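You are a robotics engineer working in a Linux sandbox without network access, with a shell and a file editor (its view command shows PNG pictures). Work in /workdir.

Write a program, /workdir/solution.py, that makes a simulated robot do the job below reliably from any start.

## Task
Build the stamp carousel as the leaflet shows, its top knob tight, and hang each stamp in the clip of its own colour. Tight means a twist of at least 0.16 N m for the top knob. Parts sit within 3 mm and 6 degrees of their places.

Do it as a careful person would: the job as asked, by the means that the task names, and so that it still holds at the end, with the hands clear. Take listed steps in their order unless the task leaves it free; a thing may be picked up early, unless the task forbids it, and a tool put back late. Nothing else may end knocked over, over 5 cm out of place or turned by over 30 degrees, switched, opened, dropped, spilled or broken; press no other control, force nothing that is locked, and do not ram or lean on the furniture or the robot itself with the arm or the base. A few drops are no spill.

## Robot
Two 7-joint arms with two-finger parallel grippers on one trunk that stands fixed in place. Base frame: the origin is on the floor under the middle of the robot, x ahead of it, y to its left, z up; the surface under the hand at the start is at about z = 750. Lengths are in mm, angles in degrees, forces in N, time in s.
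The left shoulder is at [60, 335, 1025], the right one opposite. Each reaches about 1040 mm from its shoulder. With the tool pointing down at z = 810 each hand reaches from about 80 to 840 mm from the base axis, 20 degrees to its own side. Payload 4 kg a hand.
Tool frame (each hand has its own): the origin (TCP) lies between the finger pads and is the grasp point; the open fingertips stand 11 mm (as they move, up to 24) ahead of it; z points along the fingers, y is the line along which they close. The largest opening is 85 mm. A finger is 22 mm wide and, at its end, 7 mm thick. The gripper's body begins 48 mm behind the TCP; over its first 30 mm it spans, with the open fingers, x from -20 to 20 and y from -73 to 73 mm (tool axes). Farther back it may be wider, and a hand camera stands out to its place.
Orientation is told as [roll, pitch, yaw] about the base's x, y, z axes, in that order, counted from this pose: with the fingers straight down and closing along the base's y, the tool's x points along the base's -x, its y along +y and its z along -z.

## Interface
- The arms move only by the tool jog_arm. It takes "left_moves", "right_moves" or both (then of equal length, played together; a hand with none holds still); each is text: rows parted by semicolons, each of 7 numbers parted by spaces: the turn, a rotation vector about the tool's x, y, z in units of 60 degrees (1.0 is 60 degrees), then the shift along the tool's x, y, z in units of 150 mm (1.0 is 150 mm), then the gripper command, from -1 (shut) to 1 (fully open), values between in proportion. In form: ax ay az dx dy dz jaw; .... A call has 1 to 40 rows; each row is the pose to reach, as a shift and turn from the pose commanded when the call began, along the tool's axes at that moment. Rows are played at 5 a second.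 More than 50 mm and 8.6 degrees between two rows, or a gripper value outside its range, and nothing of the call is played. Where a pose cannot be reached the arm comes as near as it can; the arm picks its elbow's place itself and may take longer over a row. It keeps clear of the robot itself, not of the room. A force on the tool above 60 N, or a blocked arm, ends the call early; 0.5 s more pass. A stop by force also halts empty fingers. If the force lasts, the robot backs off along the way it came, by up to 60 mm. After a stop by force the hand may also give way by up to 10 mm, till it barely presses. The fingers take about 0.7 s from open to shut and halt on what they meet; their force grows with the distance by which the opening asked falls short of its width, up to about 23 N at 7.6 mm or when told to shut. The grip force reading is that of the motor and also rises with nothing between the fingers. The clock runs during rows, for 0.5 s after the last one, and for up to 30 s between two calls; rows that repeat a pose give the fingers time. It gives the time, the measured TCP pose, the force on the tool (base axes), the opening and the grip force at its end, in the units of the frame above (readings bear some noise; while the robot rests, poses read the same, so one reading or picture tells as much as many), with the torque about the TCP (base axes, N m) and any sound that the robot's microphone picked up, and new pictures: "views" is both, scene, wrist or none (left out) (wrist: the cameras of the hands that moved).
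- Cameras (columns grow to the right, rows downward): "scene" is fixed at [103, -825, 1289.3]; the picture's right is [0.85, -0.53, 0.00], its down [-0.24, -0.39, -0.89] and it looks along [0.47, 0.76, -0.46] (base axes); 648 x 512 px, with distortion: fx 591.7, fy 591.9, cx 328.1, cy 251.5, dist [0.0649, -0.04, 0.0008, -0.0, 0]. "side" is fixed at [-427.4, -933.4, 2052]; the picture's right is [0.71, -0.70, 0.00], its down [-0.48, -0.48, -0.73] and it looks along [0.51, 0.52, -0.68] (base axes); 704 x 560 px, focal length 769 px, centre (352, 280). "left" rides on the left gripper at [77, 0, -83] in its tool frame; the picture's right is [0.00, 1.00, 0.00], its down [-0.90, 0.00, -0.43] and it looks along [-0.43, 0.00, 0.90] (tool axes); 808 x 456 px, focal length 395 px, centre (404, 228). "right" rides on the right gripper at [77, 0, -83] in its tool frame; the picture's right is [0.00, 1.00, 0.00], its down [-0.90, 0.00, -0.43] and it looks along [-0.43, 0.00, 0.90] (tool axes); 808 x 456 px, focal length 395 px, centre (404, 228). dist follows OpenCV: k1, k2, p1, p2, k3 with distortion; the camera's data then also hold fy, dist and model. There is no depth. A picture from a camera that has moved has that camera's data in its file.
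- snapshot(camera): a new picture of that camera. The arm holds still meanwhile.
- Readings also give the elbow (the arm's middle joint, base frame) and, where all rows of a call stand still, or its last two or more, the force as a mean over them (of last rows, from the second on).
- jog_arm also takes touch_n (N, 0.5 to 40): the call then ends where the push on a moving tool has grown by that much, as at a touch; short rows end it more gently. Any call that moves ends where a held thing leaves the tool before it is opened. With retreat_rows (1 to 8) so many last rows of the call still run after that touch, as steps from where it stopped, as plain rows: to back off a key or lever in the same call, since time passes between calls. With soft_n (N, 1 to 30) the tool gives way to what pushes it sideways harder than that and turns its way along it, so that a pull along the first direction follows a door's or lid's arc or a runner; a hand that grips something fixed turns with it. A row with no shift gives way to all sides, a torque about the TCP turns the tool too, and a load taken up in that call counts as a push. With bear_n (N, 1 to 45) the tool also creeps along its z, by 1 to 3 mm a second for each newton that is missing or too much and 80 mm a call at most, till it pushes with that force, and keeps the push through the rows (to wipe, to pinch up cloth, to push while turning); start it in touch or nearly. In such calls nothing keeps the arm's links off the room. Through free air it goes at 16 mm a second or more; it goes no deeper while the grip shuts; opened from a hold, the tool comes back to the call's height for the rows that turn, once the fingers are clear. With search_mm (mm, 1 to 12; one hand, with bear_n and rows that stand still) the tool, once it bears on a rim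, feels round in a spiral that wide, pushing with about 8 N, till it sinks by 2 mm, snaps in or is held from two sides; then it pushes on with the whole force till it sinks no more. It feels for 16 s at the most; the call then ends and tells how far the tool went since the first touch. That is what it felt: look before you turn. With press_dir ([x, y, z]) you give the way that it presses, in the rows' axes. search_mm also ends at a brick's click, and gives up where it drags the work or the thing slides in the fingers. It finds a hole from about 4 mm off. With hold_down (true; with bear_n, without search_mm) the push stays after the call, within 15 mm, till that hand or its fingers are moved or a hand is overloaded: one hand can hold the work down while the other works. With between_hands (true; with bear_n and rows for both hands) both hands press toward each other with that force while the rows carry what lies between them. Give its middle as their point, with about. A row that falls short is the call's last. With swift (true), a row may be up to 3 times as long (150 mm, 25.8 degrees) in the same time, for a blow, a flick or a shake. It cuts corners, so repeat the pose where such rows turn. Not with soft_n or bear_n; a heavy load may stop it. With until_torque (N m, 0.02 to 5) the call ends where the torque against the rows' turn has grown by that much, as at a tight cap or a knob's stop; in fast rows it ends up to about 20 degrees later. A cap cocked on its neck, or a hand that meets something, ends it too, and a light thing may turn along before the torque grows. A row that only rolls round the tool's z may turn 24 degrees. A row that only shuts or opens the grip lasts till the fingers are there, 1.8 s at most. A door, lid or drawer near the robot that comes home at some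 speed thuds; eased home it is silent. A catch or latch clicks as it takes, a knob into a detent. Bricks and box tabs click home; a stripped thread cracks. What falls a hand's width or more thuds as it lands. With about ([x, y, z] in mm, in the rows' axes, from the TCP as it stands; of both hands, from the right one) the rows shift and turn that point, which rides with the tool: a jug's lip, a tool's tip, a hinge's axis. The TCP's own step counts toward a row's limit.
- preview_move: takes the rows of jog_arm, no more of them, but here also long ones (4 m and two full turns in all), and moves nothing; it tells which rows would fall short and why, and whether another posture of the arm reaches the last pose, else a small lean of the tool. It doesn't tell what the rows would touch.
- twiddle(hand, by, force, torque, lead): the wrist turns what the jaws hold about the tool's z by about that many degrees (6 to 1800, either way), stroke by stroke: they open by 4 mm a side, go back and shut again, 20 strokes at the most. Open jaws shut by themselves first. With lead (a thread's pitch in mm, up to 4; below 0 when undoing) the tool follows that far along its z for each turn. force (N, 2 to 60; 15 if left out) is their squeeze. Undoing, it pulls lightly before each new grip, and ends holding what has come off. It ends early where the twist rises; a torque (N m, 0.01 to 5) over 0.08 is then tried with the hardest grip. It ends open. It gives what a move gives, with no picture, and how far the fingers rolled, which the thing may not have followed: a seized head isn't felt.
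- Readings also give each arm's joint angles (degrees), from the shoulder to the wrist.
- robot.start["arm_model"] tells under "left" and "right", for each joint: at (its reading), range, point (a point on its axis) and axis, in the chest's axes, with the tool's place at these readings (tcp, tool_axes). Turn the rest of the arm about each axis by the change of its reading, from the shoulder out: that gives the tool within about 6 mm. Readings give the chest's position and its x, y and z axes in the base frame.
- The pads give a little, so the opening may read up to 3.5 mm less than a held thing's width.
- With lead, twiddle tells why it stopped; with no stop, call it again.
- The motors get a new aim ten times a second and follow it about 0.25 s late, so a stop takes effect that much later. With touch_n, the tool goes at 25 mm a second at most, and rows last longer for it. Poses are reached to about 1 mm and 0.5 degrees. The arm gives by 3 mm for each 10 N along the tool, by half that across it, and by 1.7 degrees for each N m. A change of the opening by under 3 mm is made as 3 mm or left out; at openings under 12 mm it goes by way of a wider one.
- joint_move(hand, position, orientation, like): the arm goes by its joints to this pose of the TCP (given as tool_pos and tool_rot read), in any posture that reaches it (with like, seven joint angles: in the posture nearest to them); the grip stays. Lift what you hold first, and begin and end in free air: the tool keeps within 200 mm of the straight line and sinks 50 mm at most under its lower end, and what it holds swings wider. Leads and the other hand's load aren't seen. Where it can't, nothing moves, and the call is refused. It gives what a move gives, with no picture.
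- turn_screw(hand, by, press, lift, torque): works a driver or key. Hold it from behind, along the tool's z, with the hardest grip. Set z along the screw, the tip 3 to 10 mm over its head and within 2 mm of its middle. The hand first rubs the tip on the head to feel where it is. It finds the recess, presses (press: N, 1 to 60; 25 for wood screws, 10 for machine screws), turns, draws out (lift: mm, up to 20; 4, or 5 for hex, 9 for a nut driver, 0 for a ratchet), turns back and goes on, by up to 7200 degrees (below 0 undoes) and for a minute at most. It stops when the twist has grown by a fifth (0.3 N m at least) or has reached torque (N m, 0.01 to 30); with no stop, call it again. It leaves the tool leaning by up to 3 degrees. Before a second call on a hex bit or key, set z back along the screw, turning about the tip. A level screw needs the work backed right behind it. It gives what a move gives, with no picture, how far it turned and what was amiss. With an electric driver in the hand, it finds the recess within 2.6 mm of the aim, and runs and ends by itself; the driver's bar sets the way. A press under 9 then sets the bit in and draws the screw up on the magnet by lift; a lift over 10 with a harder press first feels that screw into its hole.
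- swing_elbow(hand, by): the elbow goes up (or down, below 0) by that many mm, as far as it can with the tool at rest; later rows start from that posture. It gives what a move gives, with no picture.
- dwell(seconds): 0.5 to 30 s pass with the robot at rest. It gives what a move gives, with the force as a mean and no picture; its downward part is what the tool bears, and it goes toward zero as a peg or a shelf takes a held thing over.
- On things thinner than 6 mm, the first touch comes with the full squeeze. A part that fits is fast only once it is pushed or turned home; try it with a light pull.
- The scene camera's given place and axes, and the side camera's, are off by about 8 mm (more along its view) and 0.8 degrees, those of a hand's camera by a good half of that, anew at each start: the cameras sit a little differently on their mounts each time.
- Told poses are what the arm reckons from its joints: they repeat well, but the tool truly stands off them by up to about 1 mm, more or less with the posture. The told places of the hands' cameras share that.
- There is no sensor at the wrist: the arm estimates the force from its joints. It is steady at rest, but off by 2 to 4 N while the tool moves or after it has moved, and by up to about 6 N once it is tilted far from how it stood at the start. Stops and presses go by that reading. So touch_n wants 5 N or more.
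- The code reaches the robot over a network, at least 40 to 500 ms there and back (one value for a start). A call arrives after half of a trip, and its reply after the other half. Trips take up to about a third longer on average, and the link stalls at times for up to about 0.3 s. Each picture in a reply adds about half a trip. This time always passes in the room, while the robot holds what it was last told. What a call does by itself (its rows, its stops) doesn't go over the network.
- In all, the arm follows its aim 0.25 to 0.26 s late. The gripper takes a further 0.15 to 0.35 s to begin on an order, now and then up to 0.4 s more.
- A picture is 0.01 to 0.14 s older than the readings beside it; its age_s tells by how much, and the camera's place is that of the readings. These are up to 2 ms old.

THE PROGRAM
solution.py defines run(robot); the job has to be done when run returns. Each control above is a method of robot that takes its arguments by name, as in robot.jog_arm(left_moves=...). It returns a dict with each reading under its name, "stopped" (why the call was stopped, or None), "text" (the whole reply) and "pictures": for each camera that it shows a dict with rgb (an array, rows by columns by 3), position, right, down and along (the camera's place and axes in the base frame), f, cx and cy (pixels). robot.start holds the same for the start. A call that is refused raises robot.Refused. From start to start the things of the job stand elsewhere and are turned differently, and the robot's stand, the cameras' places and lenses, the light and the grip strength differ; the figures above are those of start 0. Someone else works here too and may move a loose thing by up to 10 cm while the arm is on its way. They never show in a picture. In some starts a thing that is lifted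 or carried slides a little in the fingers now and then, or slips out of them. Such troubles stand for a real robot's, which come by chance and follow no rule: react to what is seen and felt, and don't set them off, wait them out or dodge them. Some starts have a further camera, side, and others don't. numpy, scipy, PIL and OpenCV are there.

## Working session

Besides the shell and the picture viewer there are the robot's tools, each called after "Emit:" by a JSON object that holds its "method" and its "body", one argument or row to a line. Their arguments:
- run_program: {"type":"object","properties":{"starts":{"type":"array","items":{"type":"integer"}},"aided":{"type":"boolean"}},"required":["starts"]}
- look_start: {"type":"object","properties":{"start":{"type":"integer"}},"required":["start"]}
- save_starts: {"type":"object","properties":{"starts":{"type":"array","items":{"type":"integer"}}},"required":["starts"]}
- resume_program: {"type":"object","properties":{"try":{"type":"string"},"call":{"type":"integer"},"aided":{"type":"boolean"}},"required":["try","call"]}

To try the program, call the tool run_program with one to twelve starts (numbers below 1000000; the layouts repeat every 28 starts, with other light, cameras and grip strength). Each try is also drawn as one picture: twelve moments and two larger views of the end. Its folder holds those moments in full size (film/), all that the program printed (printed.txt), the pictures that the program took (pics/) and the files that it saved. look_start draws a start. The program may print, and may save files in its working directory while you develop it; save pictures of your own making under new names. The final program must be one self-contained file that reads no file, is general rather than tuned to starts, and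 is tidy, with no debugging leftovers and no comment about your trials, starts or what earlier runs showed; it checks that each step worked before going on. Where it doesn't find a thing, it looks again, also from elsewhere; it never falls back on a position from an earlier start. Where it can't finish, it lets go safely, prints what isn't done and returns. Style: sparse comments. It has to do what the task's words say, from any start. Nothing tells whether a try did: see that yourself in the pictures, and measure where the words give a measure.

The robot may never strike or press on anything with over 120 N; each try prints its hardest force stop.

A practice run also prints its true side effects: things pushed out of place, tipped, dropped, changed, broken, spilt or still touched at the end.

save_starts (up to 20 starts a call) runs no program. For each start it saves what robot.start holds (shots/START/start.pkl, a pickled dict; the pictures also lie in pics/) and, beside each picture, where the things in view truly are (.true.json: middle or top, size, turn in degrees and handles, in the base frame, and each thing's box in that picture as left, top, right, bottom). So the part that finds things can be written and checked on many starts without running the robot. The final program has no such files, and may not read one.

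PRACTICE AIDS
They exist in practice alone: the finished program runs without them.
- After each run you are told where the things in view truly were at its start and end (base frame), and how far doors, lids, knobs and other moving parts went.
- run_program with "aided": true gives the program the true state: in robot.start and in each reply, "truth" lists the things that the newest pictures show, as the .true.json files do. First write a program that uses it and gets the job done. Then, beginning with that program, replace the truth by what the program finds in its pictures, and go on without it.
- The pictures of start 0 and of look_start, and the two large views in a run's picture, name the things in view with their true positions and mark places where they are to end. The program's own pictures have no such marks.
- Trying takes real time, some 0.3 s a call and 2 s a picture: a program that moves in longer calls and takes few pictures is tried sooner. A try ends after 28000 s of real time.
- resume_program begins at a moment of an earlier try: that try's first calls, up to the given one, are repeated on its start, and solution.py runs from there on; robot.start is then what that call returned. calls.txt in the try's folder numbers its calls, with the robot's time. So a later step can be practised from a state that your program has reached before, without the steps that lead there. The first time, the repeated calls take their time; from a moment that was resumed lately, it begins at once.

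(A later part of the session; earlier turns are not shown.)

```bash
cd /workdir; cat runs/021_start45/printed.txt; grep -v '^#' runs/021_start45/log.txt | cut -c1-150 | grep -v 'foot True' | awk '!/hold .* True 0\.[6-9]. \[ ?-?0\.[0-9]? +-?0\.[0-9]? +-?0\.[0-9]? ?\]/' | head -230
```

```text
the red stamp did not enter its clip
the yellow stamp did not enter its clip
the yellow stamp did not enter its clip
the yellow stamp did not enter its clip
the yellow stamp did not enter its clip
the yellow stamp did not enter its clip
the yellow stamp did not enter its clip
the red stamp is no longer where it was
the red stamp is no longer where it was
there is no way to take the red stamp
there is no way to take the red stamp
the second sleeve could not be mounted
Not done: the small wheel is not in its place; the pink stamp is not in its place; the orange stamp is not in its place; the teal stamp is not in its place; the purple stamp is not in its place; the knob is not in its place; the second sleeve is not in its place; the knob is not tight
    found large wheel [543.8 183.3 765.7] lean 0 yaw -178 0.77 label 0.00
    found small wheel [ 591.3 -431.6  766.5] lean 0 yaw 85 0.81 label 0.00
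    found red stamp [435.4 149.2 786.8] lean 0 yaw 116 0.67 label 5.47
    found yellow stamp [404.6 232.6 786.8] lean 0 yaw -95 0.71 label 4.88
    found green stamp [383.3  47.1 762.9] lean 93 yaw -134 0.69 label 20.00
    found blue stamp [504.6  60.4 782.9] lean 11 yaw 54 0.74 label 9.22
    found pink stamp [ 325.2 -382.8  783.4] lean 0 yaw 89 0.69 label 0.00
    found orange stamp [ 326.1 -442.9  783.6] lean 0 yaw 46 0.73 label 0.00
    found teal stamp [ 402.3 -215.1  762. ] lean 92 yaw -178 0.88 label 0.00
    found purple stamp [ 337.1 -311.5  783.3] lean 0 yaw 73 0.69 label 0.00
    found knob [ 557.8 -269.9  771.9] lean 0 yaw 1 0.83 label 0.00
    found first sleeve [ 491.1 -358.   783.9] lean 0 yaw -0 0.88 label 0.00
    found second sleeve [443.3  51.3 758.4] lean 90 yaw -100 0.68 label 0.00
    cal [[-1.54, -1.16, 4.36, -0.06, 0.53, -0.12], [-0.11, 0.36, 5.15, 0.03, -0.13, -0.05]] foot [ 497.  -138.6  750.6] cloth 474
== pick teal stamp right lean 92 tilt -45 cam -88 [ 402.5 -215.1  761.9]
    moved [-0.1  0.2 -0.4  0.4 -0.3  0.1]
== put_down cpu 25 wall 169
== move_foot cpu 26 wall 191
== pick foot right lean 0 tilt 0 cam -5 [ 497.1 -138.4  834.3]
    moved [0.2 0.  0.8 0.1 0.1 0.3]
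== pick first sleeve right lean 0 tilt 0 cam -5 [ 491.1 -358.1  783.8]
    moved [ 0.1  0.1  0.4 -0.  -0.  -1.2]
== approach cpu 27 wall 229
== slip_on cpu 27 wall 247
    seated first sleeve True 0.80 [ 428.4 -120.4  769.1] lean 0.4 yaw 136.8
== pick large wheel left lean 0 tilt 0 cam -133 [543.9 183.4 765.4]
    moved [-0.5  0.2  0.2  0.1 -0.1 -0. ]
== approach cpu 28 wall 313
== slip_on cpu 28 wall 320
    seated large wheel True 0.71 [ 429.2 -120.   817.5] lean 0.2 yaw 179.8
== pick red stamp left lean 0 tilt 0 cam -154 [435.5 149.2 786.4]
    moved [ 0.6  0.4 -1.3 -0.  -0.1 -0.7]
== approach cpu 29 wall 354
== hang cpu 30 wall 381
    hold red stamp True 0.51 [ 3.9 -0.5 -5.1] [  4.5 -39.4  12. ] label 10.75
!! hang: the red stamp did not enter its clip
== put_down cpu 31 wall 394
== hunt cpu 31 wall 419
    found red stamp [515.7 195.5 767.5] lean 89 yaw -82 0.76 label 20.00
== make_room cpu 32 wall 458
== pick red stamp right lean 89 tilt -58 cam 8 [515.7 195.5 767.5]
    moved [ 0.2  0.2  0.4 -0.6  0.7  0.1]
== put_down cpu 33 wall 483
== pick red stamp right lean 0 tilt 0 cam 112 [564.6 -14.3 779. ]
    moved [ 1.4 -1.8  0.1  0.1  0.  -0.2]
== approach cpu 35 wall 535
== hang cpu 35 wall 550
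    seated red stamp True 0.73 [ 364.9 -121.4  780. ] lean 1.4 yaw -90.5
== pick yellow stamp left lean 0 tilt 0 cam -5 [404.8 232.7 786.3]
    moved [-0.6 -0.1 -0.8 -0.   0.   0.2]
    hold yellow stamp True 0.69 [-1.1  0.1 -0.1] [ 0.1  0.3 -0.2] label 20.00
== approach cpu 37 wall 598
== hang cpu 38 wall 620
    hold yellow stamp True 0.58 [ 4.5 -0.1 -6. ] [ -2.2 -37.6  -5.9] label 4.00
!! hang: the yellow stamp did not enter its clip
== put_down cpu 38 wall 634
== hunt cpu 39 wall 660
    found yellow stamp [490.5 196.6 769.6] lean 92 yaw -64 0.72 label 20.00
== make_room cpu 40 wall 705
== pick yellow stamp left lean 92 tilt 58 cam -154 [490.5 196.6 769.6]
    moved [ 0.  -1.2  0.9  2.3  0.8 -1.1]
    hold yellow stamp True 0.67 [ 2.4 -0.1 -3.8] [ 0.1 13.  -1.2] label 16.18
== put_down cpu 41 wall 732
REFUSED joint_move it found no way there; nothing moved
== hunt cpu 42 wall 774
    found yellow stamp [486.6 190.  785.9] lean 0 yaw 150 0.71 label 0.70
== pick yellow stamp left lean 0 tilt 0 cam -120 [486.6 190.  785.9]
    moved [ 0.4  0.7 -0.5  0.  -0.1 -0.1]
== approach cpu 44 wall 834
== hang cpu 45 wall 864
    hold yellow stamp True 0.58 [ 4.2 -0.1 -5.9] [ -2.1 -38.4  -5.7] label 4.00
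!! hang: the yellow stamp did not enter its clip
== put_down cpu 46 wall 878
== hunt cpu 47 wall 901
    found yellow stamp [481.9 192.  767.7] lean 89 yaw -63 0.78 label 20.00
== make_room cpu 48 wall 944
== pick yellow stamp left lean 89 tilt 45 cam -153 [481.9 192.  767.7]
    moved [-0.9 -0.1  0.2 -2.5  1.2  0.1]
== put_down cpu 49 wall 968
REFUSED joint_move it found no way there; nothing moved
REFUSED joint_move it found no way there; nothing moved
REFUSED joint_move it found no way there; nothing moved
REFUSED joint_move it found no way there; nothing moved
    hold yellow stamp True 0.67 [-1.1  0.1  1.8] [-0.1 -0.2  0.5] label 20.00
== pick yellow stamp left lean 0 tilt 0 cam -121 [490.6 195.  785.9]
    moved [ 0.2  0.3 -0.4  0.1 -0.1 -0.7]
== approach cpu 51 wall 1040
== hang cpu 52 wall 1066
    hold yellow stamp True 0.60 [ 4.   0.2 -5.9] [ -2.9 -40.3  -8.2] label 4.00
!! hang: the yellow stamp did not enter its clip
== put_down cpu 53 wall 1080
== hunt cpu 53 wall 1103
    found yellow stamp [491.8 191.2 767.9] lean 89 yaw -56 0.79 label 20.00
== make_room cpu 55 wall 1140
== pick yellow stamp left lean 89 tilt 45 cam -146 [491.8 191.2 767.9]
    moved [-1.  -0.2 -0.4 -1.   2.1  0.5]
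== put_down cpu 56 wall 1163
REFUSED joint_move it found no way there; nothing moved
REFUSED joint_move it found no way there; nothing moved
REFUSED joint_move it found no way there; nothing moved
== pick yellow stamp left lean 0 tilt 0 cam -117 [490.1 195.2 786.4]
    moved [ 0.9  0.1 -0.6  0.1  0.  -0.5]
== approach cpu 58 wall 1230
== hang cpu 58 wall 1256
    hold yellow stamp True 0.52 [ 2.3 -0.3 -4.1] [ -0.7 -41.1  -1.5] label 4.00
!! hang: the yellow stamp did not enter its clip
== put_down cpu 59 wall 1270
    hold yellow stamp True 0.68 [ 2.   0.  -1.9] [-0.1 -1.1  3.2] label 4.00
== hunt cpu 60 wall 1295
    found yellow stamp [487.6 193.6 768. ] lean 88 yaw -67 0.79 label 20.00
== make_room cpu 62 wall 1334
== pick yellow stamp left lean 88 tilt 58 cam -157 [487.6 193.6 768. ]
    moved [-0.4  0.1 -0.7 -1.3  1.8  0.1]
== put_down cpu 63 wall 1359
REFUSED joint_move it found no way there; nothing moved
REFUSED joint_move it found no way there; nothing moved
REFUSED joint_move it found no way there; nothing moved
REFUSED joint_move it found no way there; nothing moved
== pick yellow stamp left lean 0 tilt 0 cam -120 [490.6 195.6 785.9]
    moved [-1.2 -1.2 -0.4  0.   0.   0.6]
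== approach cpu 65 wall 1429
== hang cpu 66 wall 1457
    hold yellow stamp True 0.60 [ 4.6 -0.  -6.4] [ -1.6 -40.   -4.3] label 4.00
!! hang: the yellow stamp did not enter its clip
== put_down cpu 66 wall 1470
== hunt cpu 67 wall 1490
    found yellow stamp [484.3 192.4 768.4] lean 90 yaw -64 0.78 label 20.00
== make_room cpu 68 wall 1530
== pick yellow stamp left lean 90 tilt 45 cam -154 [484.3 192.4 768.4]
    moved [-1.2  0.  -0.7 -0.8  2.7  0.4]
== put_down cpu 69 wall 1554
REFUSED joint_move it found no way there; nothing moved
REFUSED joint_move it found no way there; nothing moved
REFUSED joint_move it found no way there; nothing moved
REFUSED joint_move it found no way there; nothing moved
    hold yellow stamp True 0.69 [-0.7  0.   1.8] [-0.   5.6  0.3] label 20.00
== pick yellow stamp left lean 0 tilt 0 cam -112 [490.4 191.3 785.3]
    moved [ 0.2  0.1  0.1  0.1 -0.1 -1.2]
== approach cpu 71 wall 1641
== hang cpu 72 wall 1669
    hold yellow stamp True 0.61 [ 4.4 -0.1 -6.2] [ -1.2 -39.7  -2.8] label 4.00
!! hang: the yellow stamp did not enter its clip
== put_down cpu 72 wall 1683
== hunt cpu 73 wall 1705
    found yellow stamp [484.4 191.8 768.2] lean 89 yaw -64 0.79 label 20.00
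== pick blue stamp right lean 11 tilt 0 cam 145 [504.5  60.4 782.7]
    moved [ 0.2  0.1  0.1 -0.   0.  -0.2]
== approach cpu 76 wall 1761
== hang cpu 77 wall 1783
    seated blue stamp True 0.75 [427.7 -56.9 782.9] lean 0.6 yaw 179.4
== make_room cpu 78 wall 1797
== pick green stamp left lean 93 tilt 90 cam -43 [383.2  47.1 762.6]
    moved [-0.5  0.2 -1.2  0.2 -0.3 -0.3]
== put_down cpu 81 wall 1824
    hold green stamp True 0.59 [ 0.2 -0.   0.1] [ 0.3 -0.5 -0.5] label 20.00
== make_room cpu 82 wall 1844
== pick green stamp left lean 88 tilt -58 cam -129 [339.3  29.6 759.4]
    moved [ 0.2  1.  -0.2 -0.1 -0.5 -0. ]
== put_down cpu 82 wall 1869
    hold green stamp True 0.58 [ 0.   0.  -0.1] [ 0.2 -0.4  0.2] label 20.00
== pick green stamp left lean 0 tilt 0 cam -126 [341.3  31.9 778.5]
    moved [ 0.8  1.1 -1.   0.1 -0.1 -0.2]
== approach cpu 84 wall 1910
== hang cpu 85 wall 1921
    seated green stamp True 0.73 [ 491.5 -122.4  783.3] lean 2.6 yaw 89.8
== inspect cpu 86 wall 1932
== find_carousel cpu 86 wall 1932
    seated red stamp False 0.77 [ 361.1 -124.   784.9] lean 6.8 yaw -91.0
    seated blue stamp True 0.79 [426.6 -58.9 779.9] lean 4.5 yaw 178.2
    seated green stamp True 0.80 [ 491.4 -122.5  784.1] lean 3.1 yaw 90.0
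== find_carousel cpu 87 wall 1958
    seated red stamp False 0.77 [ 361.3 -123.8  784.9] lean 6.6 yaw -91.0
== hunt cpu 88 wall 1978
    found red stamp NOT
    found red stamp [ 336.  -156.   785.8] lean 4 yaw -95 0.61 label 0.56
== pick red stamp right lean 4 tilt 0 cam -125 [ 336.  -156.   785.8]
    doubted ['red stamp']
!! pick: the red stamp is no longer where it was
== hunt cpu 98 wall 2062
    found red stamp NOT
    found red stamp [ 333.8 -156.2  779.8] lean 83 yaw -29 0.60 label 0.00
== pick red stamp right lean 83 tilt -58 cam 38 [ 333.8 -156.2  779.8]
    doubted ['red stamp']
!! pick: the red stamp is no longer where it was
== hunt cpu 109 wall 2147
    found red stamp NOT
    found red stamp NOT
    found red stamp [ 367.1 -114.6  808.1] lean 7 yaw -89 0.56 label 0.58
== make_room cpu 126 wall 2266
== pick yellow stamp left lean 89 tilt -58 cam 26 [484.4 191.8 768.2]
    moved [ 0.1  0.1 -2.  -0.2  1.1  0.3]
    hold yellow stamp True 0.77 [1.1 0.  0. ] [ 0.  -0.3 -0.1] label 20.00
== put_down cpu 127 wall 2296
REFUSED joint_move it found no way there; nothing moved
REFUSED joint_move it found no way there; nothing moved
REFUSED joint_move it found no way there; nothing moved
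REFUSED joint_move it found no way there; nothing moved
== pick yellow stamp left lean 0 tilt 0 cam -78 [490.6 195.1 786.4]
    moved [ 0.2 -1.  -0.6  0.3  0.1 -0.4]
== approach cpu 128 wall 2345
== hang cpu 129 wall 2366
    seated yellow stamp True 0.68 [ 427.9 -184.9  783.6] lean 0.7 yaw 1.3
== make_room cpu 130 wall 2381
!! make_room: there is no way to take the red stamp
== hunt cpu 135 wall 2385
    found red stamp NOT
    found red stamp NOT
    found red stamp [ 366.  -115.3  808.9] lean 4 yaw -91 0.59 label 0.33
== make_room cpu 143 wall 2508
!! make_room: there is no way to take the red stamp
== hunt cpu 147 wall 2511
    found red stamp NOT
    found red stamp NOT
    found red stamp NOT
== find_carousel cpu 155 wall 2609
    seated red stamp True 0.82 [ 361.6 -119.1  784.1] lean 4.1 yaw -91.7
== inspect cpu 156 wall 2638
== find_carousel cpu 156 wall 2638
    seated blue stamp True 0.81 [427.8 -54.1 783.9] lean 3.5 yaw 178.2
    seated green stamp True 0.79 [ 491.9 -118.9  784. ] lean 2.6 yaw 89.8
    seated yellow stamp True 0.80 [ 428.1 -184.3  784.1] lean 0.5 yaw 1.4
    seated red stamp True 0.80 [ 361.7 -119.   784.1] lean 4.0 yaw -91.8
== make_room cpu 157 wall 2662
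== pick second sleeve right lean 90 tilt 90 cam 93 [443.   50.6 757.6]
    moved [ 0.   0.1  0.8 -0.9 -0.   0.1]
== put_down cpu 158 wall 2683
== make_room cpu 158 wall 2699
== pick second sleeve left lean 90 tilt 58 cam 53 [340.8  30.6 758.3]
    moved [-0.8 -0.8 -1.5 -0.5 -0.4 -0. ]
    hold second sleeve True 0.76 [1.3 0.1 3.9] [ 0.1 21.8 -0.8] label 0.00
```

```bash
cd /workdir; grep -v '^#' runs/021_start45/log.txt | cut -c1-170 | tail -n 125 | grep -v 'cpu '; cat all_truth.txt | head -40
```

```text
    hold yellow stamp True 0.71 [ 0. -0.  0.] [0.1 0.2 0.3] label 20.00
== pick yellow stamp left lean 0 tilt 0 cam -78 [490.6 195.1 786.4]
    moved [ 0.2 -1.  -0.6  0.3  0.1 -0.4]
    hold yellow stamp True 0.70 [0.3 0.  0.1] [ 0.2 -0.2  0.8] label 20.00
    hold yellow stamp True 0.70 [-0.2  0.1  0.1] [ 0.1  1.5 -0.3] label 20.00
    foot True 0.62 [ 429.  -120.1  750.4] [ 0.2  0.  -0.4] | l 0.62 yaw 179.5 lean 2.0
    hold yellow stamp True 0.74 [ 0. -0.  0.] [-0.1 -1.2 -1. ] label 20.00
    foot True 0.64 [ 429.2 -120.9  750.3] [ 0.2 -0.8 -0.2] | l 0.65 yaw 179.5 lean 3.3
    hold yellow stamp True 0.62 [ 0. -0. -0.] [-0.  -0.  -0.1] label 6.18
    foot True 0.69 [ 428.9 -119.5  750.7] [-0.2  1.4  0.5] | l 0.68 yaw 179.4 lean 3.7
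    foot True 0.66 [ 429.1 -120.2  750.2] [ 0.2 -0.7 -0.6] | l 0.68 yaw 179.4 lean 0.7
    seated yellow stamp True 0.68 [ 427.9 -184.9  783.6] lean 0.7 yaw 1.3
!! make_room: there is no way to take the red stamp
    found red stamp NOT
    found red stamp NOT
    found red stamp [ 366.  -115.3  808.9] lean 4 yaw -91 0.59 label 0.33
!! make_room: there is no way to take the red stamp
    found red stamp NOT
    found red stamp NOT
    found red stamp NOT
    foot True 0.76 [ 429.  -120.2  750.7] [-0.1  0.   0.5] | l 0.71 yaw 179.6 lean 0.0
    seated red stamp True 0.82 [ 361.6 -119.1  784.1] lean 4.1 yaw -91.7
    foot True 0.77 [ 429.1 -120.2  750.7] [0.1 0.  0. ] | l 0.75 yaw 179.6 lean 0.3
    seated blue stamp True 0.81 [427.8 -54.1 783.9] lean 3.5 yaw 178.2
    seated green stamp True 0.79 [ 491.9 -118.9  784. ] lean 2.6 yaw 89.8
    seated yellow stamp True 0.80 [ 428.1 -184.3  784.1] lean 0.5 yaw 1.4
    seated red stamp True 0.80 [ 361.7 -119.   784.1] lean 4.0 yaw -91.8
== pick second sleeve right lean 90 tilt 90 cam 93 [443.   50.6 757.6]
    moved [ 0.   0.1  0.8 -0.9 -0.   0.1]
    hold second sleeve True 0.75 [-0.1  0.  -0. ] [ 0.  -0.1  0.3] label 0.00
    hold second sleeve True 0.75 [-0.   0.1 -0. ] [-0.   0.1 -0. ] label 0.00
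== pick second sleeve left lean 90 tilt 58 cam 53 [340.8  30.6 758.3]
    moved [-0.8 -0.8 -1.5 -0.5 -0.4 -0. ]
    hold second sleeve True 0.76 [1.3 0.1 3.9] [ 0.1 21.8 -0.8] label 0.00
    hold second sleeve True 0.75 [0.2 0.1 0. ] [ 0.   0.2 -0.3] label 0.00
    found second sleeve NOT
    found second sleeve [ 419.2 -188.   765.7] lean 90 yaw -176 0.70 label 0.00
== pick teal stamp right lean 0 tilt 0 cam 117 [ 429.3 -286.5  782.6]
    moved [ 0.9  1.   1.1 -0.1 -0.1 -0.5]
    hold teal stamp True 0.73 [ 0.   0.  -0.2] [-0.2 -0.4 -0.5] label 0.00
    hold teal stamp True 0.61 [-0. -0.  0.] [0.1 0.1 0.9] label 0.00
== pick teal stamp right lean 0 tilt 0 cam 108 [ 460.  -314.7  783.8]
    moved [-0.5  0.1  0.1 -0.  -0.1 -0.9]
    hold teal stamp True 0.68 [0.3 0.  0. ] [-0.4 -0.1 -0.7] label 0.00
    hold teal stamp True 0.64 [ 0. -0.  0.] [-0.1 -0.1  0.1] label 0.00
== pick teal stamp right lean 0 tilt 0 cam 107 [ 459.9 -315.1  783.9]
    moved [-0.4  0.7  0.4  0.  -0.1  0.2]
    hold teal stamp True 0.70 [0.3 0.  0.1] [-0.5 -0.6  0.1] label 0.00
    hold teal stamp True 0.64 [ 0.1 -0.   0.1] [ 0.1 -0.2 -0. ] label 0.00
== pick teal stamp right lean 0 tilt 0 cam 107 [ 460.6 -314.9  784.1]
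    moved [-1.   0.1  0.1 -0.  -0.2  0.1]
    hold teal stamp True 0.69 [0.5 0.  0. ] [-0.5 -0.4  0.3] label 0.00
    hold teal stamp True 0.64 [ 0. -0.  0.] [ 0.1 -0.1  0.1] label 0.00
== pick teal stamp right lean 0 tilt 0 cam 106 [ 459.7 -315.   784.1]
    moved [-0.2  0.2 -0.  -0.1 -0.1  0.5]
    hold teal stamp True 0.70 [0.6 0.1 0. ] [-0.6 -0.5  0.1] label 0.00
    hold teal stamp True 0.66 [0. 0. 0.] [-0.   0.1  0.1] label 0.00
== pick teal stamp right lean 0 tilt 0 cam 123 [ 460.4 -315.   784.2]
    moved [-0.8 -0.1  0.  -0.  -0.1  0.1]
    hold teal stamp True 0.70 [ 0.5 -0.   0. ] [ 0.3 -0.4  0.5] label 0.00
    hold teal stamp True 0.62 [-0.  0.  0.] [-0.1 -0.   0.4] label 0.00
== pick teal stamp right lean 0 tilt 0 cam 107 [ 459.9 -315.1  783.8]
    moved [-0.3  0.2  0.4 -0.  -0.1 -0.8]
    hold teal stamp True 0.67 [0.1 0.  0. ] [-0.4 -0.2 -0.6] label 0.00
    hold teal stamp True 0.61 [ 0. -0.  0.] [-0.1 -0.1  0.2] label 0.00
== pick teal stamp right lean 0 tilt 0 cam 107 [ 460.3 -314.9  784. ]
    moved [-0.7  0.2  0.1 -0.  -0.1  0.2]
    hold teal stamp True 0.67 [ 0.2 -0.   0. ] [-0.  -0.2 -0.5] label 0.00
    hold teal stamp True 0.61 [0. 0. 0.] [ 0.2 -0.2  0.1] label 0.00
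== pick teal stamp right lean 0 tilt 0 cam 107 [ 460.  -314.6  784.4]
    moved [-0.5  0.3 -0.3 -0.1 -0.1  0. ]
    hold teal stamp True 0.67 [-0.2 -0.   0. ] [ 0.6 -0.6  0.5] label 0.00
    hold teal stamp True 0.63 [0. 0. 0.] [ 0.1  0.  -0.1] label 0.00
== pick teal stamp right lean 0 tilt 0 cam 106 [ 459.7 -314.7  784.1]
    moved [-0.1 -0.  -0.1 -0.1 -0.1  0.3]
    hold teal stamp True 0.71 [ 0.2 -0.  -0. ] [ 0.  -0.3  0.2] label 0.00
    hold teal stamp True 0.68 [ 0.1  0.  -0. ] [ 0.   0.1 -0. ] label 0.00
== pick teal stamp right lean 0 tilt 0 cam 106 [ 460.6 -314.9  784.2]
    moved [-0.5  0.3 -0.1 -0.  -0.2  0.5]
    hold teal stamp True 0.69 [-0.  0.  0.] [-0.5 -0.5 -0.3] label 0.00
    hold teal stamp True 0.65 [ 0.1 -0.   0. ] [-0.1 -0.1  0. ] label 0.00
== pick teal stamp right lean 0 tilt 0 cam 122 [ 459.9 -315.   783.8]
    moved [-0.4  0.4  0.3  0.1 -0.1 -0.3]
    hold teal stamp True 0.70 [0.5 0.  0.1] [-0.2 -0.   0.2] label 0.00
    hold teal stamp True 0.64 [0.  0.  0.1] [-0.  -0.1  0. ] label 0.00
START 0 ['scene', 'right', 'left', 'side'] [479.3, 254.9, 1074.1] [431.8, -158.9, 1092.8] [-0.1, -0.1, -0.1] [0.0, -0.1, 0.0] [ 103.  -825.  1289.3]
    blue handled stamp [513.0, 262.0, 788.0] [47.0, 25.0, 60.0] 92.0 0 [758.0, 818.0] 
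    carousel foot [591.0, -53.0, 834.0] [120.0, 120.0, 168.0] -104.0 0 [750.0, 917.0] 
    green handled stamp [339.0, 191.0, 763.0] [47.0, 25.0, 60.0] 57.0 92 [747.0, 780.0] 
    large clip wheel [656.0, 271.0, 765.0] [148.0, 148.0, 17.0] -111.0 5 [748.0, 783.0] 
    large stamp board [508.0, 241.0, 754.0] [210.0, 270.0, 8.0] -87.0 0 [750.0, 758.0] 
    orange handled stamp [383.0, -220.0, 783.0] [25.0, 25.0, 51.0] 172.0 0 [758.0, 809.0] 
    pink handled stamp [615.0, -180.0, 762.0] [25.0, 25.0, 51.0] 169.0 92 [749.0, 775.0] 
    purple handled stamp [431.0, -196.0, 775.0] [25.0, 25.0, 51.0] -89.0 0 [750.0, 801.0] 
    red handled stamp [403.0, 318.0, 788.0] [47.0, 25.0, 60.0] -106.0 0 [758.0, 818.0] 
    small clip wheel [487.0, -371.0, 766.0] [100.0, 100.0, 17.0] -22.0 0 [758.0, 775.0] 
    small stamp board [503.0, -324.0, 754.0] [210.0, 270.0, 8.0] -94.0 0 [750.0, 758.0] 
    spindle sleeve [358.0, 211.0, 776.0] [18.0, 18.0, 52.0] -99.0 0 [750.0, 802.0] 
    spindle sleeve [602.0, -256.0, 784.0] [18.0, 18.0, 52.0] 86.0 0 [758.0, 810.0] 
    teal handled stamp [393.0, -339.0, 783.0] [25.0, 25.0, 51.0] 130.0 0 [758.0, 809.0] 
    top knob [566.0, -176.0, 765.0] [30.0, 30.0, 29.0] -19.0 180 [750.0, 779.0] 
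    yellow handled stamp [466.0, 284.0, 788.0] [47.0, 25.0, 60.0] -93.0 0 [758.0, 818.0] 
START 1 ['scene', 'right', 'left', 'side'] [480.7, 253.8, 1030.9] [444.8, -113.8, 1058.6] [0.0, 0.0, 0.0] [0.1, 0.0, 0.0] [ 380.9 -875.9 1279. ]
    blue handled stamp [466.0, 253.0, 788.0] [47.0, 25.0, 60.0] -90.0 0 [758.0, 818.0] 
    carousel foot [509.0, 22.0, 834.0] [120.0, 120.0, 168.0] 120.0 0 [750.0, 917.0] 
    green handled stamp [392.0, 215.0, 788.0] [47.0, 25.0, 60.0] -68.0 0 [758.0, 818.0] 
    large clip wheel [616.0, 359.0, 766.0] [148.0, 148.0, 17.0] 162.0 0 [758.0, 775.0] 
    large stamp board [504.0, 300.0, 754.0] [210.0, 270.0, 8.0] -88.0 0 [750.0, 758.0] 
    orange handled stamp [379.0, -356.0, 783.0] [25.0, 25.0, 51.0] -78.0 0 [758.0, 809.0] 
    pink handled stamp [496.0, -140.0, 775.0] [25.0, 25.0, 51.0] 92.0 0 [750.0, 801.0] 
    purple handled stamp [397.0, -106.0, 762.0] [25.0, 25.0, 51.0] 97.0 92 [749.0, 775.0] 
    red handled stamp [374.0, 341.0, 788.0] [47.0, 25.0, 60.0] 144.0 0 [758.0, 818.0] 
    small clip wheel [632.0, -266.0, 766.0] [100.0, 100.0, 17.0] -7.0 0 [758.0, 775.0] 
    small stamp board [503.0, -258.0, 754.0] [210.0, 270.0, 8.0] -90.0 0 [750.0, 758.0] 
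    spindle sleeve [453.0, 158.0, 776.0] [18.0, 18.0, 52.0] 19.0 0 [750.0, 802.0] 
    spindle sleeve [455.0, -178.0, 784.0] [18.0, 18.0, 52.0] -83.0 0 [758.0, 810.0] 
    teal handled stamp [388.0, -277.0, 783.0] [25.0, 25.0, 51.0] 112.0 0 [758.0, 809.0] 
    top knob [518.0, -325.0, 772.0] [30.0, 30.0, 29.0] 127.0 0 [758.0, 787.0] 
    yellow handled stamp [462.0, 343.0, 788.0] [47.0, 25.0, 60.0] -94.0 0 [758.0, 818.0] 
START 2 ['scene', 'right', 'left', 'side'] [441.9, 125.5, 1094.4] [406.7, -213.9, 1096.5] [0.1, -0.1, 0.0] [0.0, 0.1, 0.1] [ -167.5 -1182.2  1422.4]
    blue handled stamp [441.0, 230.0, 788.0] [47.0, 25.0, 60.0] 83.0 0 [758.0, 818.0] 
    carousel foot [418.0, -6.0, 834.0] [120.0, 120.0, 168.0] -81.0 0 [750.0, 917.0] 
    green handled stamp [317.0, 140.0, 784.0] [47.0, 25.0, 60.0] -100.0 13 [749.0, 819.0] 
    large clip wheel [549.0, 360.0, 765.0] [148.0, 148.0, 17.0] -165.0 5 [749.0, 781.0] 
    large stamp board [409.0, 276.0, 754.0] [210.0, 270.0, 8.0] -83.0 0 [750.0, 758.0] 
```

```bash
cd /workdir; for s in 28 31; do echo ==== $s; cat runs/021_start$s/printed.txt; grep -v '^#' runs/021_start$s/log.txt | cut -c1-150 | grep -E '^(==|!!|REF|END)|seated|doubted' | grep -v -E '== (approach|slip_on|hang)'; done
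```

```text
==== 28
the red stamp did not enter its clip
the teal stamp did not enter its clip
The carousel is built and all stamps hang.
== move_foot cpu 29 wall 129
== pick foot right lean 0 tilt 0 cam -86 [590.8 -52.7 834.6]
== pick first sleeve right lean 0 tilt 0 cam -7 [ 602.6 -255.6  783.9]
    seated first sleeve True 0.78 [474.2  -0.1 768.7] lean 0.4 yaw 133.7
== pick large wheel left lean 5 tilt 0 cam 99 [657.2 271.3 763.9]
    seated large wheel True 0.73 [475.1  -0.4 819. ] lean 0.2 yaw 18.5
== pick blue stamp left lean 0 tilt 0 cam 1 [513.5 261.8 786.7]
    seated blue stamp True 0.76 [494.4 -59.9 779.7] lean 2.1 yaw 18.5
== pick red stamp left lean 0 tilt 0 cam -16 [403.4 318.1 786.4]
!! hang: the red stamp did not enter its clip
== put_down cpu 37 wall 387
== hunt cpu 38 wall 424
== make_room cpu 39 wall 460
== pick red stamp left lean 89 tilt 58 cam -162 [485.8 164.1 767.8]
== put_down cpu 40 wall 482
== pick red stamp left lean 0 tilt 0 cam 38 [489.6 164.6 785.6]
    seated red stamp True 0.74 [532.8  19.9 781.3] lean 2.6 yaw 107.6
== pick yellow stamp left lean 0 tilt 0 cam -3 [466.4 283.3 786.7]
    seated yellow stamp True 0.74 [452.7  58.2 783.3] lean 2.0 yaw -160.5
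== make_room cpu 44 wall 631
== pick second sleeve left lean 0 tilt 0 cam 119 [358.4 210.3 775.4]
== put_down cpu 46 wall 664
== make_room cpu 46 wall 696
== pick green stamp right lean 92 tilt 90 cam 147 [339.2 190.8 762.2]
== put_down cpu 48 wall 727
== make_room cpu 49 wall 754
== pick green stamp right lean 88 tilt -45 cam -90 [ 521.4 -255.   767.8]
== put_down cpu 50 wall 790
== pick green stamp right lean 0 tilt 0 cam 49 [ 520.9 -254.4  786.2]
    seated green stamp True 0.74 [415.7 -20.4 784.7] lean 2.0 yaw -70.4
== inspect cpu 54 wall 876
== find_carousel cpu 54 wall 876
    seated blue stamp True 0.79 [497.3 -62.4 783.4] lean 2.8 yaw 20.6
    seated red stamp True 0.77 [535.7  20.7 783.4] lean 1.8 yaw 108.5
    seated yellow stamp True 0.75 [454.4  59.6 783.5] lean 2.1 yaw -160.1
    seated green stamp True 0.78 [416.4 -20.9 783.2] lean 2.7 yaw -70.0
== pick second sleeve left lean 0 tilt 0 cam -144 [475.  164.8 784.4]
    seated second sleeve True 0.48 [474.5  -0.6 836.5] lean 0.4 yaw -131.4
== pick small wheel right lean 0 tilt 0 cam 113 [ 487.  -371.5  766.4]
    seated small wheel True 0.79 [474.   -0.  888.9] lean 0.2 yaw 65.0
== make_room cpu 59 wall 1015
== pick knob right lean 180 tilt -125 cam 84 [ 565.9 -176.1  764.6]
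== put_down cpu 64 wall 1048
REFUSED joint_move it found no way there; nothing moved
REFUSED joint_move it found no way there; nothing moved
REFUSED joint_move it found no way there; nothing moved
REFUSED joint_move it found no way there; nothing moved
== make_room cpu 65 wall 1100
== pick knob right lean 95 tilt 58 cam 48 [ 508.2 -269.9  773. ]
== put_down cpu 66 wall 1127
== pick knob right lean 0 tilt 0 cam -12 [ 503.7 -359.1  771.6]
== screw_on cpu 68 wall 1199
    seated knob True 0.82 [475.    0.2 906.6] lean 0.4 yaw -60.8
== pick orange stamp right lean 0 tilt 0 cam 172 [ 383.4 -220.6  783.6]
    seated orange stamp True 0.65 [439.   18.9 861.5] lean 1.7 yaw 61.7
== pick purple stamp right lean 0 tilt 0 cam 0 [ 431.2 -196.1  775.7]
    seated purple stamp True 0.64 [507.9 -17.4 864. ] lean 4.2 yaw -26.6
== pick teal stamp right lean 0 tilt 0 cam 41 [ 392.9 -339.4  783.2]
!! hang: the teal stamp did not enter its clip
== put_down cpu 83 wall 1764
== hunt cpu 84 wall 1781
== make_room cpu 85 wall 1802
== pick teal stamp right lean 93 tilt 58 cam -80 [ 476.3 -189.5  762.2]
== put_down cpu 86 wall 1821
REFUSED joint_move it found no way there; nothing moved
REFUSED joint_move it found no way there; nothing moved
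REFUSED joint_move it found no way there; nothing moved
REFUSED joint_move it found no way there; nothing moved
== pick teal stamp right lean 0 tilt 0 cam -82 [ 490.3 -195.5  776. ]
    seated teal stamp True 0.70 [455.5 -35.3 863. ] lean 1.1 yaw 151.3
== make_room cpu 96 wall 1916
== pick pink stamp right lean 92 tilt 58 cam 79 [ 615.  -179.7  762.1]
== put_down cpu 97 wall 1941
== pick pink stamp right lean 0 tilt 0 cam -82 [ 489.9 -194.7  776.5]
    seated pink stamp True 0.62 [492.   34.6 863. ] lean 2.8 yaw -26.5
== inspect cpu 107 wall 2027
== find_carousel cpu 107 wall 2027
    seated blue stamp True 0.75 [492.8 -61.1 783.8] lean 0.5 yaw 17.2
    seated red stamp True 0.77 [535.1  19.5 783.5] lean 0.2 yaw 103.1
    seated yellow stamp True 0.78 [454.9  62.  783.9] lean 0.6 yaw -163.3
    seated green stamp True 0.70 [413.  -18.5 783.6] lean 0.1 yaw -73.3
    seated orange stamp True 0.64 [437.9  19.9 861.6] lean 1.7 yaw 59.2
    seated purple stamp True 0.62 [507.7 -17.6 861.3] lean 2.7 yaw -25.1
    seated teal stamp True 0.70 [455.  -36.  861.4] lean 1.7 yaw 151.2
    seated pink stamp True 0.67 [491.3  34.4 861.6] lean 2.8 yaw -26.9
== finish cpu 109 wall 2050
END t 1211 calls 591 cpu 109 wall 2057
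==== 31
the yellow stamp did not enter its clip
the yellow stamp did not enter its clip
there is no way to take the second sleeve
the second sleeve is no longer where it was
the knob slipped out of the fingers
the purple stamp did not enter its clip
the purple stamp did not enter its clip
the purple stamp did not enter its clip
the purple stamp did not enter its clip
the purple stamp did not enter its clip
the purple stamp did not enter its clip
the teal stamp did not enter its clip
The carousel is built and all stamps hang.
== pick blue stamp left lean 88 tilt -90 cam 77 [547.4 109.5 760.8]
== put_down cpu 28 wall 174
== pick first sleeve right lean 0 tilt 0 cam 5 [ 425.6 -164.   784.1]
    seated first sleeve True 0.84 [461.5  20.3 767.9] lean 0.5 yaw 134.9
== pick large wheel left lean 5 tilt 0 cam 83 [589.2 322.5 764.8]
    seated large wheel True 0.73 [461.4  18.6 819.6] lean 0.1 yaw 131.1
== pick green stamp left lean 0 tilt 0 cam -50 [428.1 296.8 786.9]
    seated green stamp True 0.74 [503.  -28.1 779.9] lean 2.6 yaw 41.1
== pick yellow stamp left lean 0 tilt 0 cam -76 [424.4 353.9 786.6]
!! hang: the yellow stamp did not enter its clip
== put_down cpu 37 wall 412
== hunt cpu 37 wall 429
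== make_room cpu 38 wall 464
== pick yellow stamp right lean 95 tilt 58 cam -159 [310.2 122.8 761.8]
== put_down cpu 39 wall 490
== pick yellow stamp left lean 0 tilt 0 cam -88 [340.2 195.4 785.8]
!! hang: the yellow stamp did not enter its clip
== put_down cpu 42 wall 588
== hunt cpu 43 wall 607
== make_room cpu 43 wall 651
== pick yellow stamp right lean 95 tilt 58 cam -160 [309.6 124.3 761.8]
== put_down cpu 44 wall 682
REFUSED joint_move it found no way there; nothing moved
== pick yellow stamp left lean 0 tilt 0 cam -88 [340.  195.2 785.7]
    seated yellow stamp True 0.60 [413.4 -23.6 781.9] lean 0.3 yaw -55.1
== pick red stamp left lean 0 tilt 0 cam -1 [336.1 330.6 786.9]
    seated red stamp True 0.73 [421.7  65.8 784.4] lean 2.8 yaw -139.5
== make_room cpu 55 wall 863
== pick blue stamp left lean 88 tilt -58 cam 22 [489.7 194.9 767.5]
== put_down cpu 56 wall 884
== pick blue stamp left lean 0 tilt 0 cam 46 [490.1 194.9 786.9]
    seated blue stamp True 0.65 [509.9  61.  784.4] lean 1.0 yaw 136.9
== inspect cpu 59 wall 969
== find_carousel cpu 59 wall 969
    seated green stamp True 0.76 [504.7 -31.3 783.1] lean 2.3 yaw 40.8
    seated yellow stamp True 0.73 [413.8 -25.1 783.3] lean 2.6 yaw -48.2
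    seated red stamp True 0.79 [420.2  64.9 782.8] lean 3.0 yaw -139.6
    seated blue stamp True 0.76 [508.9  59.1 782.9] lean 2.4 yaw 129.9
== make_room cpu 61 wall 994
!! make_room: there is no way to take the second sleeve
== hunt cpu 61 wall 994
== make_room cpu 62 wall 1030
== pick second sleeve left lean 90 tilt 58 cam 88 [495.7 124.4 758.4]
    doubted ['second sleeve']
!! pick: the second sleeve is no longer where it was
== hunt cpu 63 wall 1039
== make_room cpu 67 wall 1115
== pick second sleeve left lean 90 tilt -90 cam -93 [490.9 116.  757.7]
== put_down cpu 69 wall 1144
== make_room cpu 70 wall 1165
== pick second sleeve left lean 90 tilt -45 cam -122 [490.  165.  766.2]
== put_down cpu 71 wall 1185
== pick second sleeve left lean 0 tilt 0 cam -64 [489.8 165.4 783. ]
    seated second sleeve True 0.60 [460.9  17.6 837.5] lean 0.4 yaw -140.3
== pick small wheel right lean 0 tilt 0 cam 29 [ 514.1 -291.1  766.4]
    seated small wheel True 0.78 [461.8  20.7 888.6] lean 0.2 yaw 177.3
== pick knob right lean 0 tilt 0 cam -126 [ 308.8 -385.7  763.5]
!! approach: the knob slipped out of the fingers
== hunt cpu 77 wall 1374
== pick knob right lean 0 tilt 0 cam -89 [ 480.4 -143.8  764. ]
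== screw_on cpu 79 wall 1450
    seated knob True 0.80 [461.3  21.2 905.9] lean 1.0 yaw -134.4
== pick orange stamp right lean 0 tilt 0 cam 113 [ 330.3 -198.8  783.6]
    seated orange stamp True 0.68 [458.4 -18.4 860.9] lean 2.1 yaw 176.6
== pick purple stamp right lean 0 tilt 0 cam 77 [ 582.4 -191.9  783.5]
!! hang: the purple stamp did not enter its clip
== put_down cpu 88 wall 1928
== hunt cpu 89 wall 1944
== make_room cpu 90 wall 1972
== pick purple stamp right lean 92 tilt 58 cam 167 [ 441.5 -132.5  761.7]
== put_down cpu 92 wall 1993
== pick purple stamp right lean 0 tilt 0 cam -72 [ 445.7 -136.9  776.4]
!! hang: the purple stamp did not enter its clip
== put_down cpu 96 wall 2061
== hunt cpu 97 wall 2088
== make_room cpu 98 wall 2105
== pick purple stamp right lean 92 tilt -45 cam 112 [ 429.8 -132.   761.8]
== put_down cpu 98 wall 2128
REFUSED joint_move it found no way there; nothing moved
REFUSED joint_move it found no way there; nothing moved
REFUSED joint_move it found no way there; nothing moved
REFUSED joint_move it found no way there; nothing moved
== pick purple stamp right lean 0 tilt 0 cam -72 [ 430.  -134.4  774.5]
!! hang: the purple stamp did not enter its clip
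== put_down cpu 103 wall 2200
== hunt cpu 104 wall 2232
== make_room cpu 105 wall 2254
== pick purple stamp right lean 93 tilt 58 cam -71 [ 445.5 -131.3  761.9]
== put_down cpu 106 wall 2272
== pick purple stamp right lean 0 tilt 0 cam -71 [ 446.7 -135.7  777.8]
!! hang: the purple stamp did not enter its clip
== put_down cpu 110 wall 2345
== hunt cpu 111 wall 2376
== make_room cpu 112 wall 2397
== pick purple stamp right lean 93 tilt -45 cam 110 [ 443.3 -126.1  762.4]
== put_down cpu 112 wall 2421
REFUSED joint_move it found no way there; nothing moved
== pick purple stamp right lean 0 tilt 0 cam -72 [ 444.8 -134.4  774.2]
!! hang: the purple stamp did not enter its clip
== put_down cpu 115 wall 2488
== hunt cpu 116 wall 2510
== make_room cpu 117 wall 2525
== pick purple stamp right lean 82 tilt -45 cam 110 [ 445.4 -137.9  765.5]
== put_down cpu 117 wall 2545
== pick purple stamp right lean 0 tilt 0 cam -73 [ 445.2 -134.4  774. ]
!! hang: the purple stamp did not enter its clip
== put_down cpu 120 wall 2600
== hunt cpu 121 wall 2630
== pick pink stamp right lean 0 tilt 0 cam 15 [ 366.7 -246.3  783.3]
    seated pink stamp True 0.66 [421.3  22.6 862. ] lean 2.1 yaw 176.7
== pick purple stamp right lean 92 tilt 58 cam -78 [ 438.5 -131.2  762.2]
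== put_down cpu 126 wall 2727
REFUSED joint_move it found no way there; nothing moved
REFUSED joint_move it found no way there; nothing moved
REFUSED joint_move it found no way there; nothing moved
REFUSED joint_move it found no way there; nothing moved
== make_room cpu 126 wall 2767
== pick teal stamp right lean 92 tilt 58 cam 106 [ 309.6 -114.1  762.3]
== put_down cpu 127 wall 2796
== pick teal stamp left lean 0 tilt 0 cam -143 [325.2 -75.3 775.4]
!! hang: the teal stamp did not enter its clip
== put_down cpu 131 wall 2892
== hunt cpu 132 wall 2922
== make_room cpu 134 wall 2952
== pick teal stamp left lean 95 tilt 58 cam -164 [465.1 179.7 768.9]
== put_down cpu 136 wall 2971
== pick teal stamp left lean 0 tilt 0 cam -52 [475.1 180.2 782.4]
    seated teal stamp False 0.54 [500.8  17.7 861.3] lean 0.1 yaw -2.7
== find_carousel cpu 145 wall 3047
    seated teal stamp True 0.68 [500.6  17.9 860.7] lean 1.2 yaw -4.2
== inspect cpu 147 wall 3075
== find_carousel cpu 147 wall 3075
    seated green stamp True 0.68 [502.8 -30.4 782.9] lean 0.6 yaw 39.4
    seated yellow stamp True 0.73 [411.9 -21.7 782.9] lean 0.4 yaw -48.1
    seated red stamp True 0.70 [420.8  68.8 782.3] lean 0.1 yaw -140.4
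    seated blue stamp True 0.71 [511.4  60.2 782.8] lean 0.5 yaw 128.5
    seated orange stamp True 0.65 [459.2 -21.5 860.9] lean 1.4 yaw 178.0
    seated pink stamp True 0.62 [420.2  19.8 861.3] lean 2.7 yaw 178.4
    seated teal stamp True 0.64 [500.8  18.  860.9] lean 0.8 yaw -4.2
== pick purple stamp right lean 0 tilt 0 cam -72 [ 444.9 -135.2  776. ]
    seated purple stamp True 0.65 [462.5  60.7 861.4] lean 1.2 yaw -3.2
== inspect cpu 153 wall 3153
== find_carousel cpu 153 wall 3153
    seated green stamp True 0.73 [502.7 -30.4 783.5] lean 0.5 yaw 39.1
    seated yellow stamp True 0.74 [412.2 -21.9 783.5] lean 0.7 yaw -48.0
    seated red stamp True 0.72 [421.3  68.4 783. ] lean 0.3 yaw -141.7
    seated blue stamp True 0.73 [511.3  59.9 783.1] lean 0.4 yaw 127.9
    seated orange stamp True 0.64 [459.8 -23.1 861.5] lean 3.2 yaw 177.9
    seated pink stamp True 0.63 [420.9  20.2 861.5] lean 1.2 yaw 177.1
    seated teal stamp True 0.65 [501.1  17.7 861.1] lean 0.7 yaw -4.6
    seated purple stamp True 0.65 [463.5  57.9 860.9] lean 1.7 yaw -4.1
== finish cpu 156 wall 3174
END t 2097 calls 1020 cpu 156 wall 3178
```

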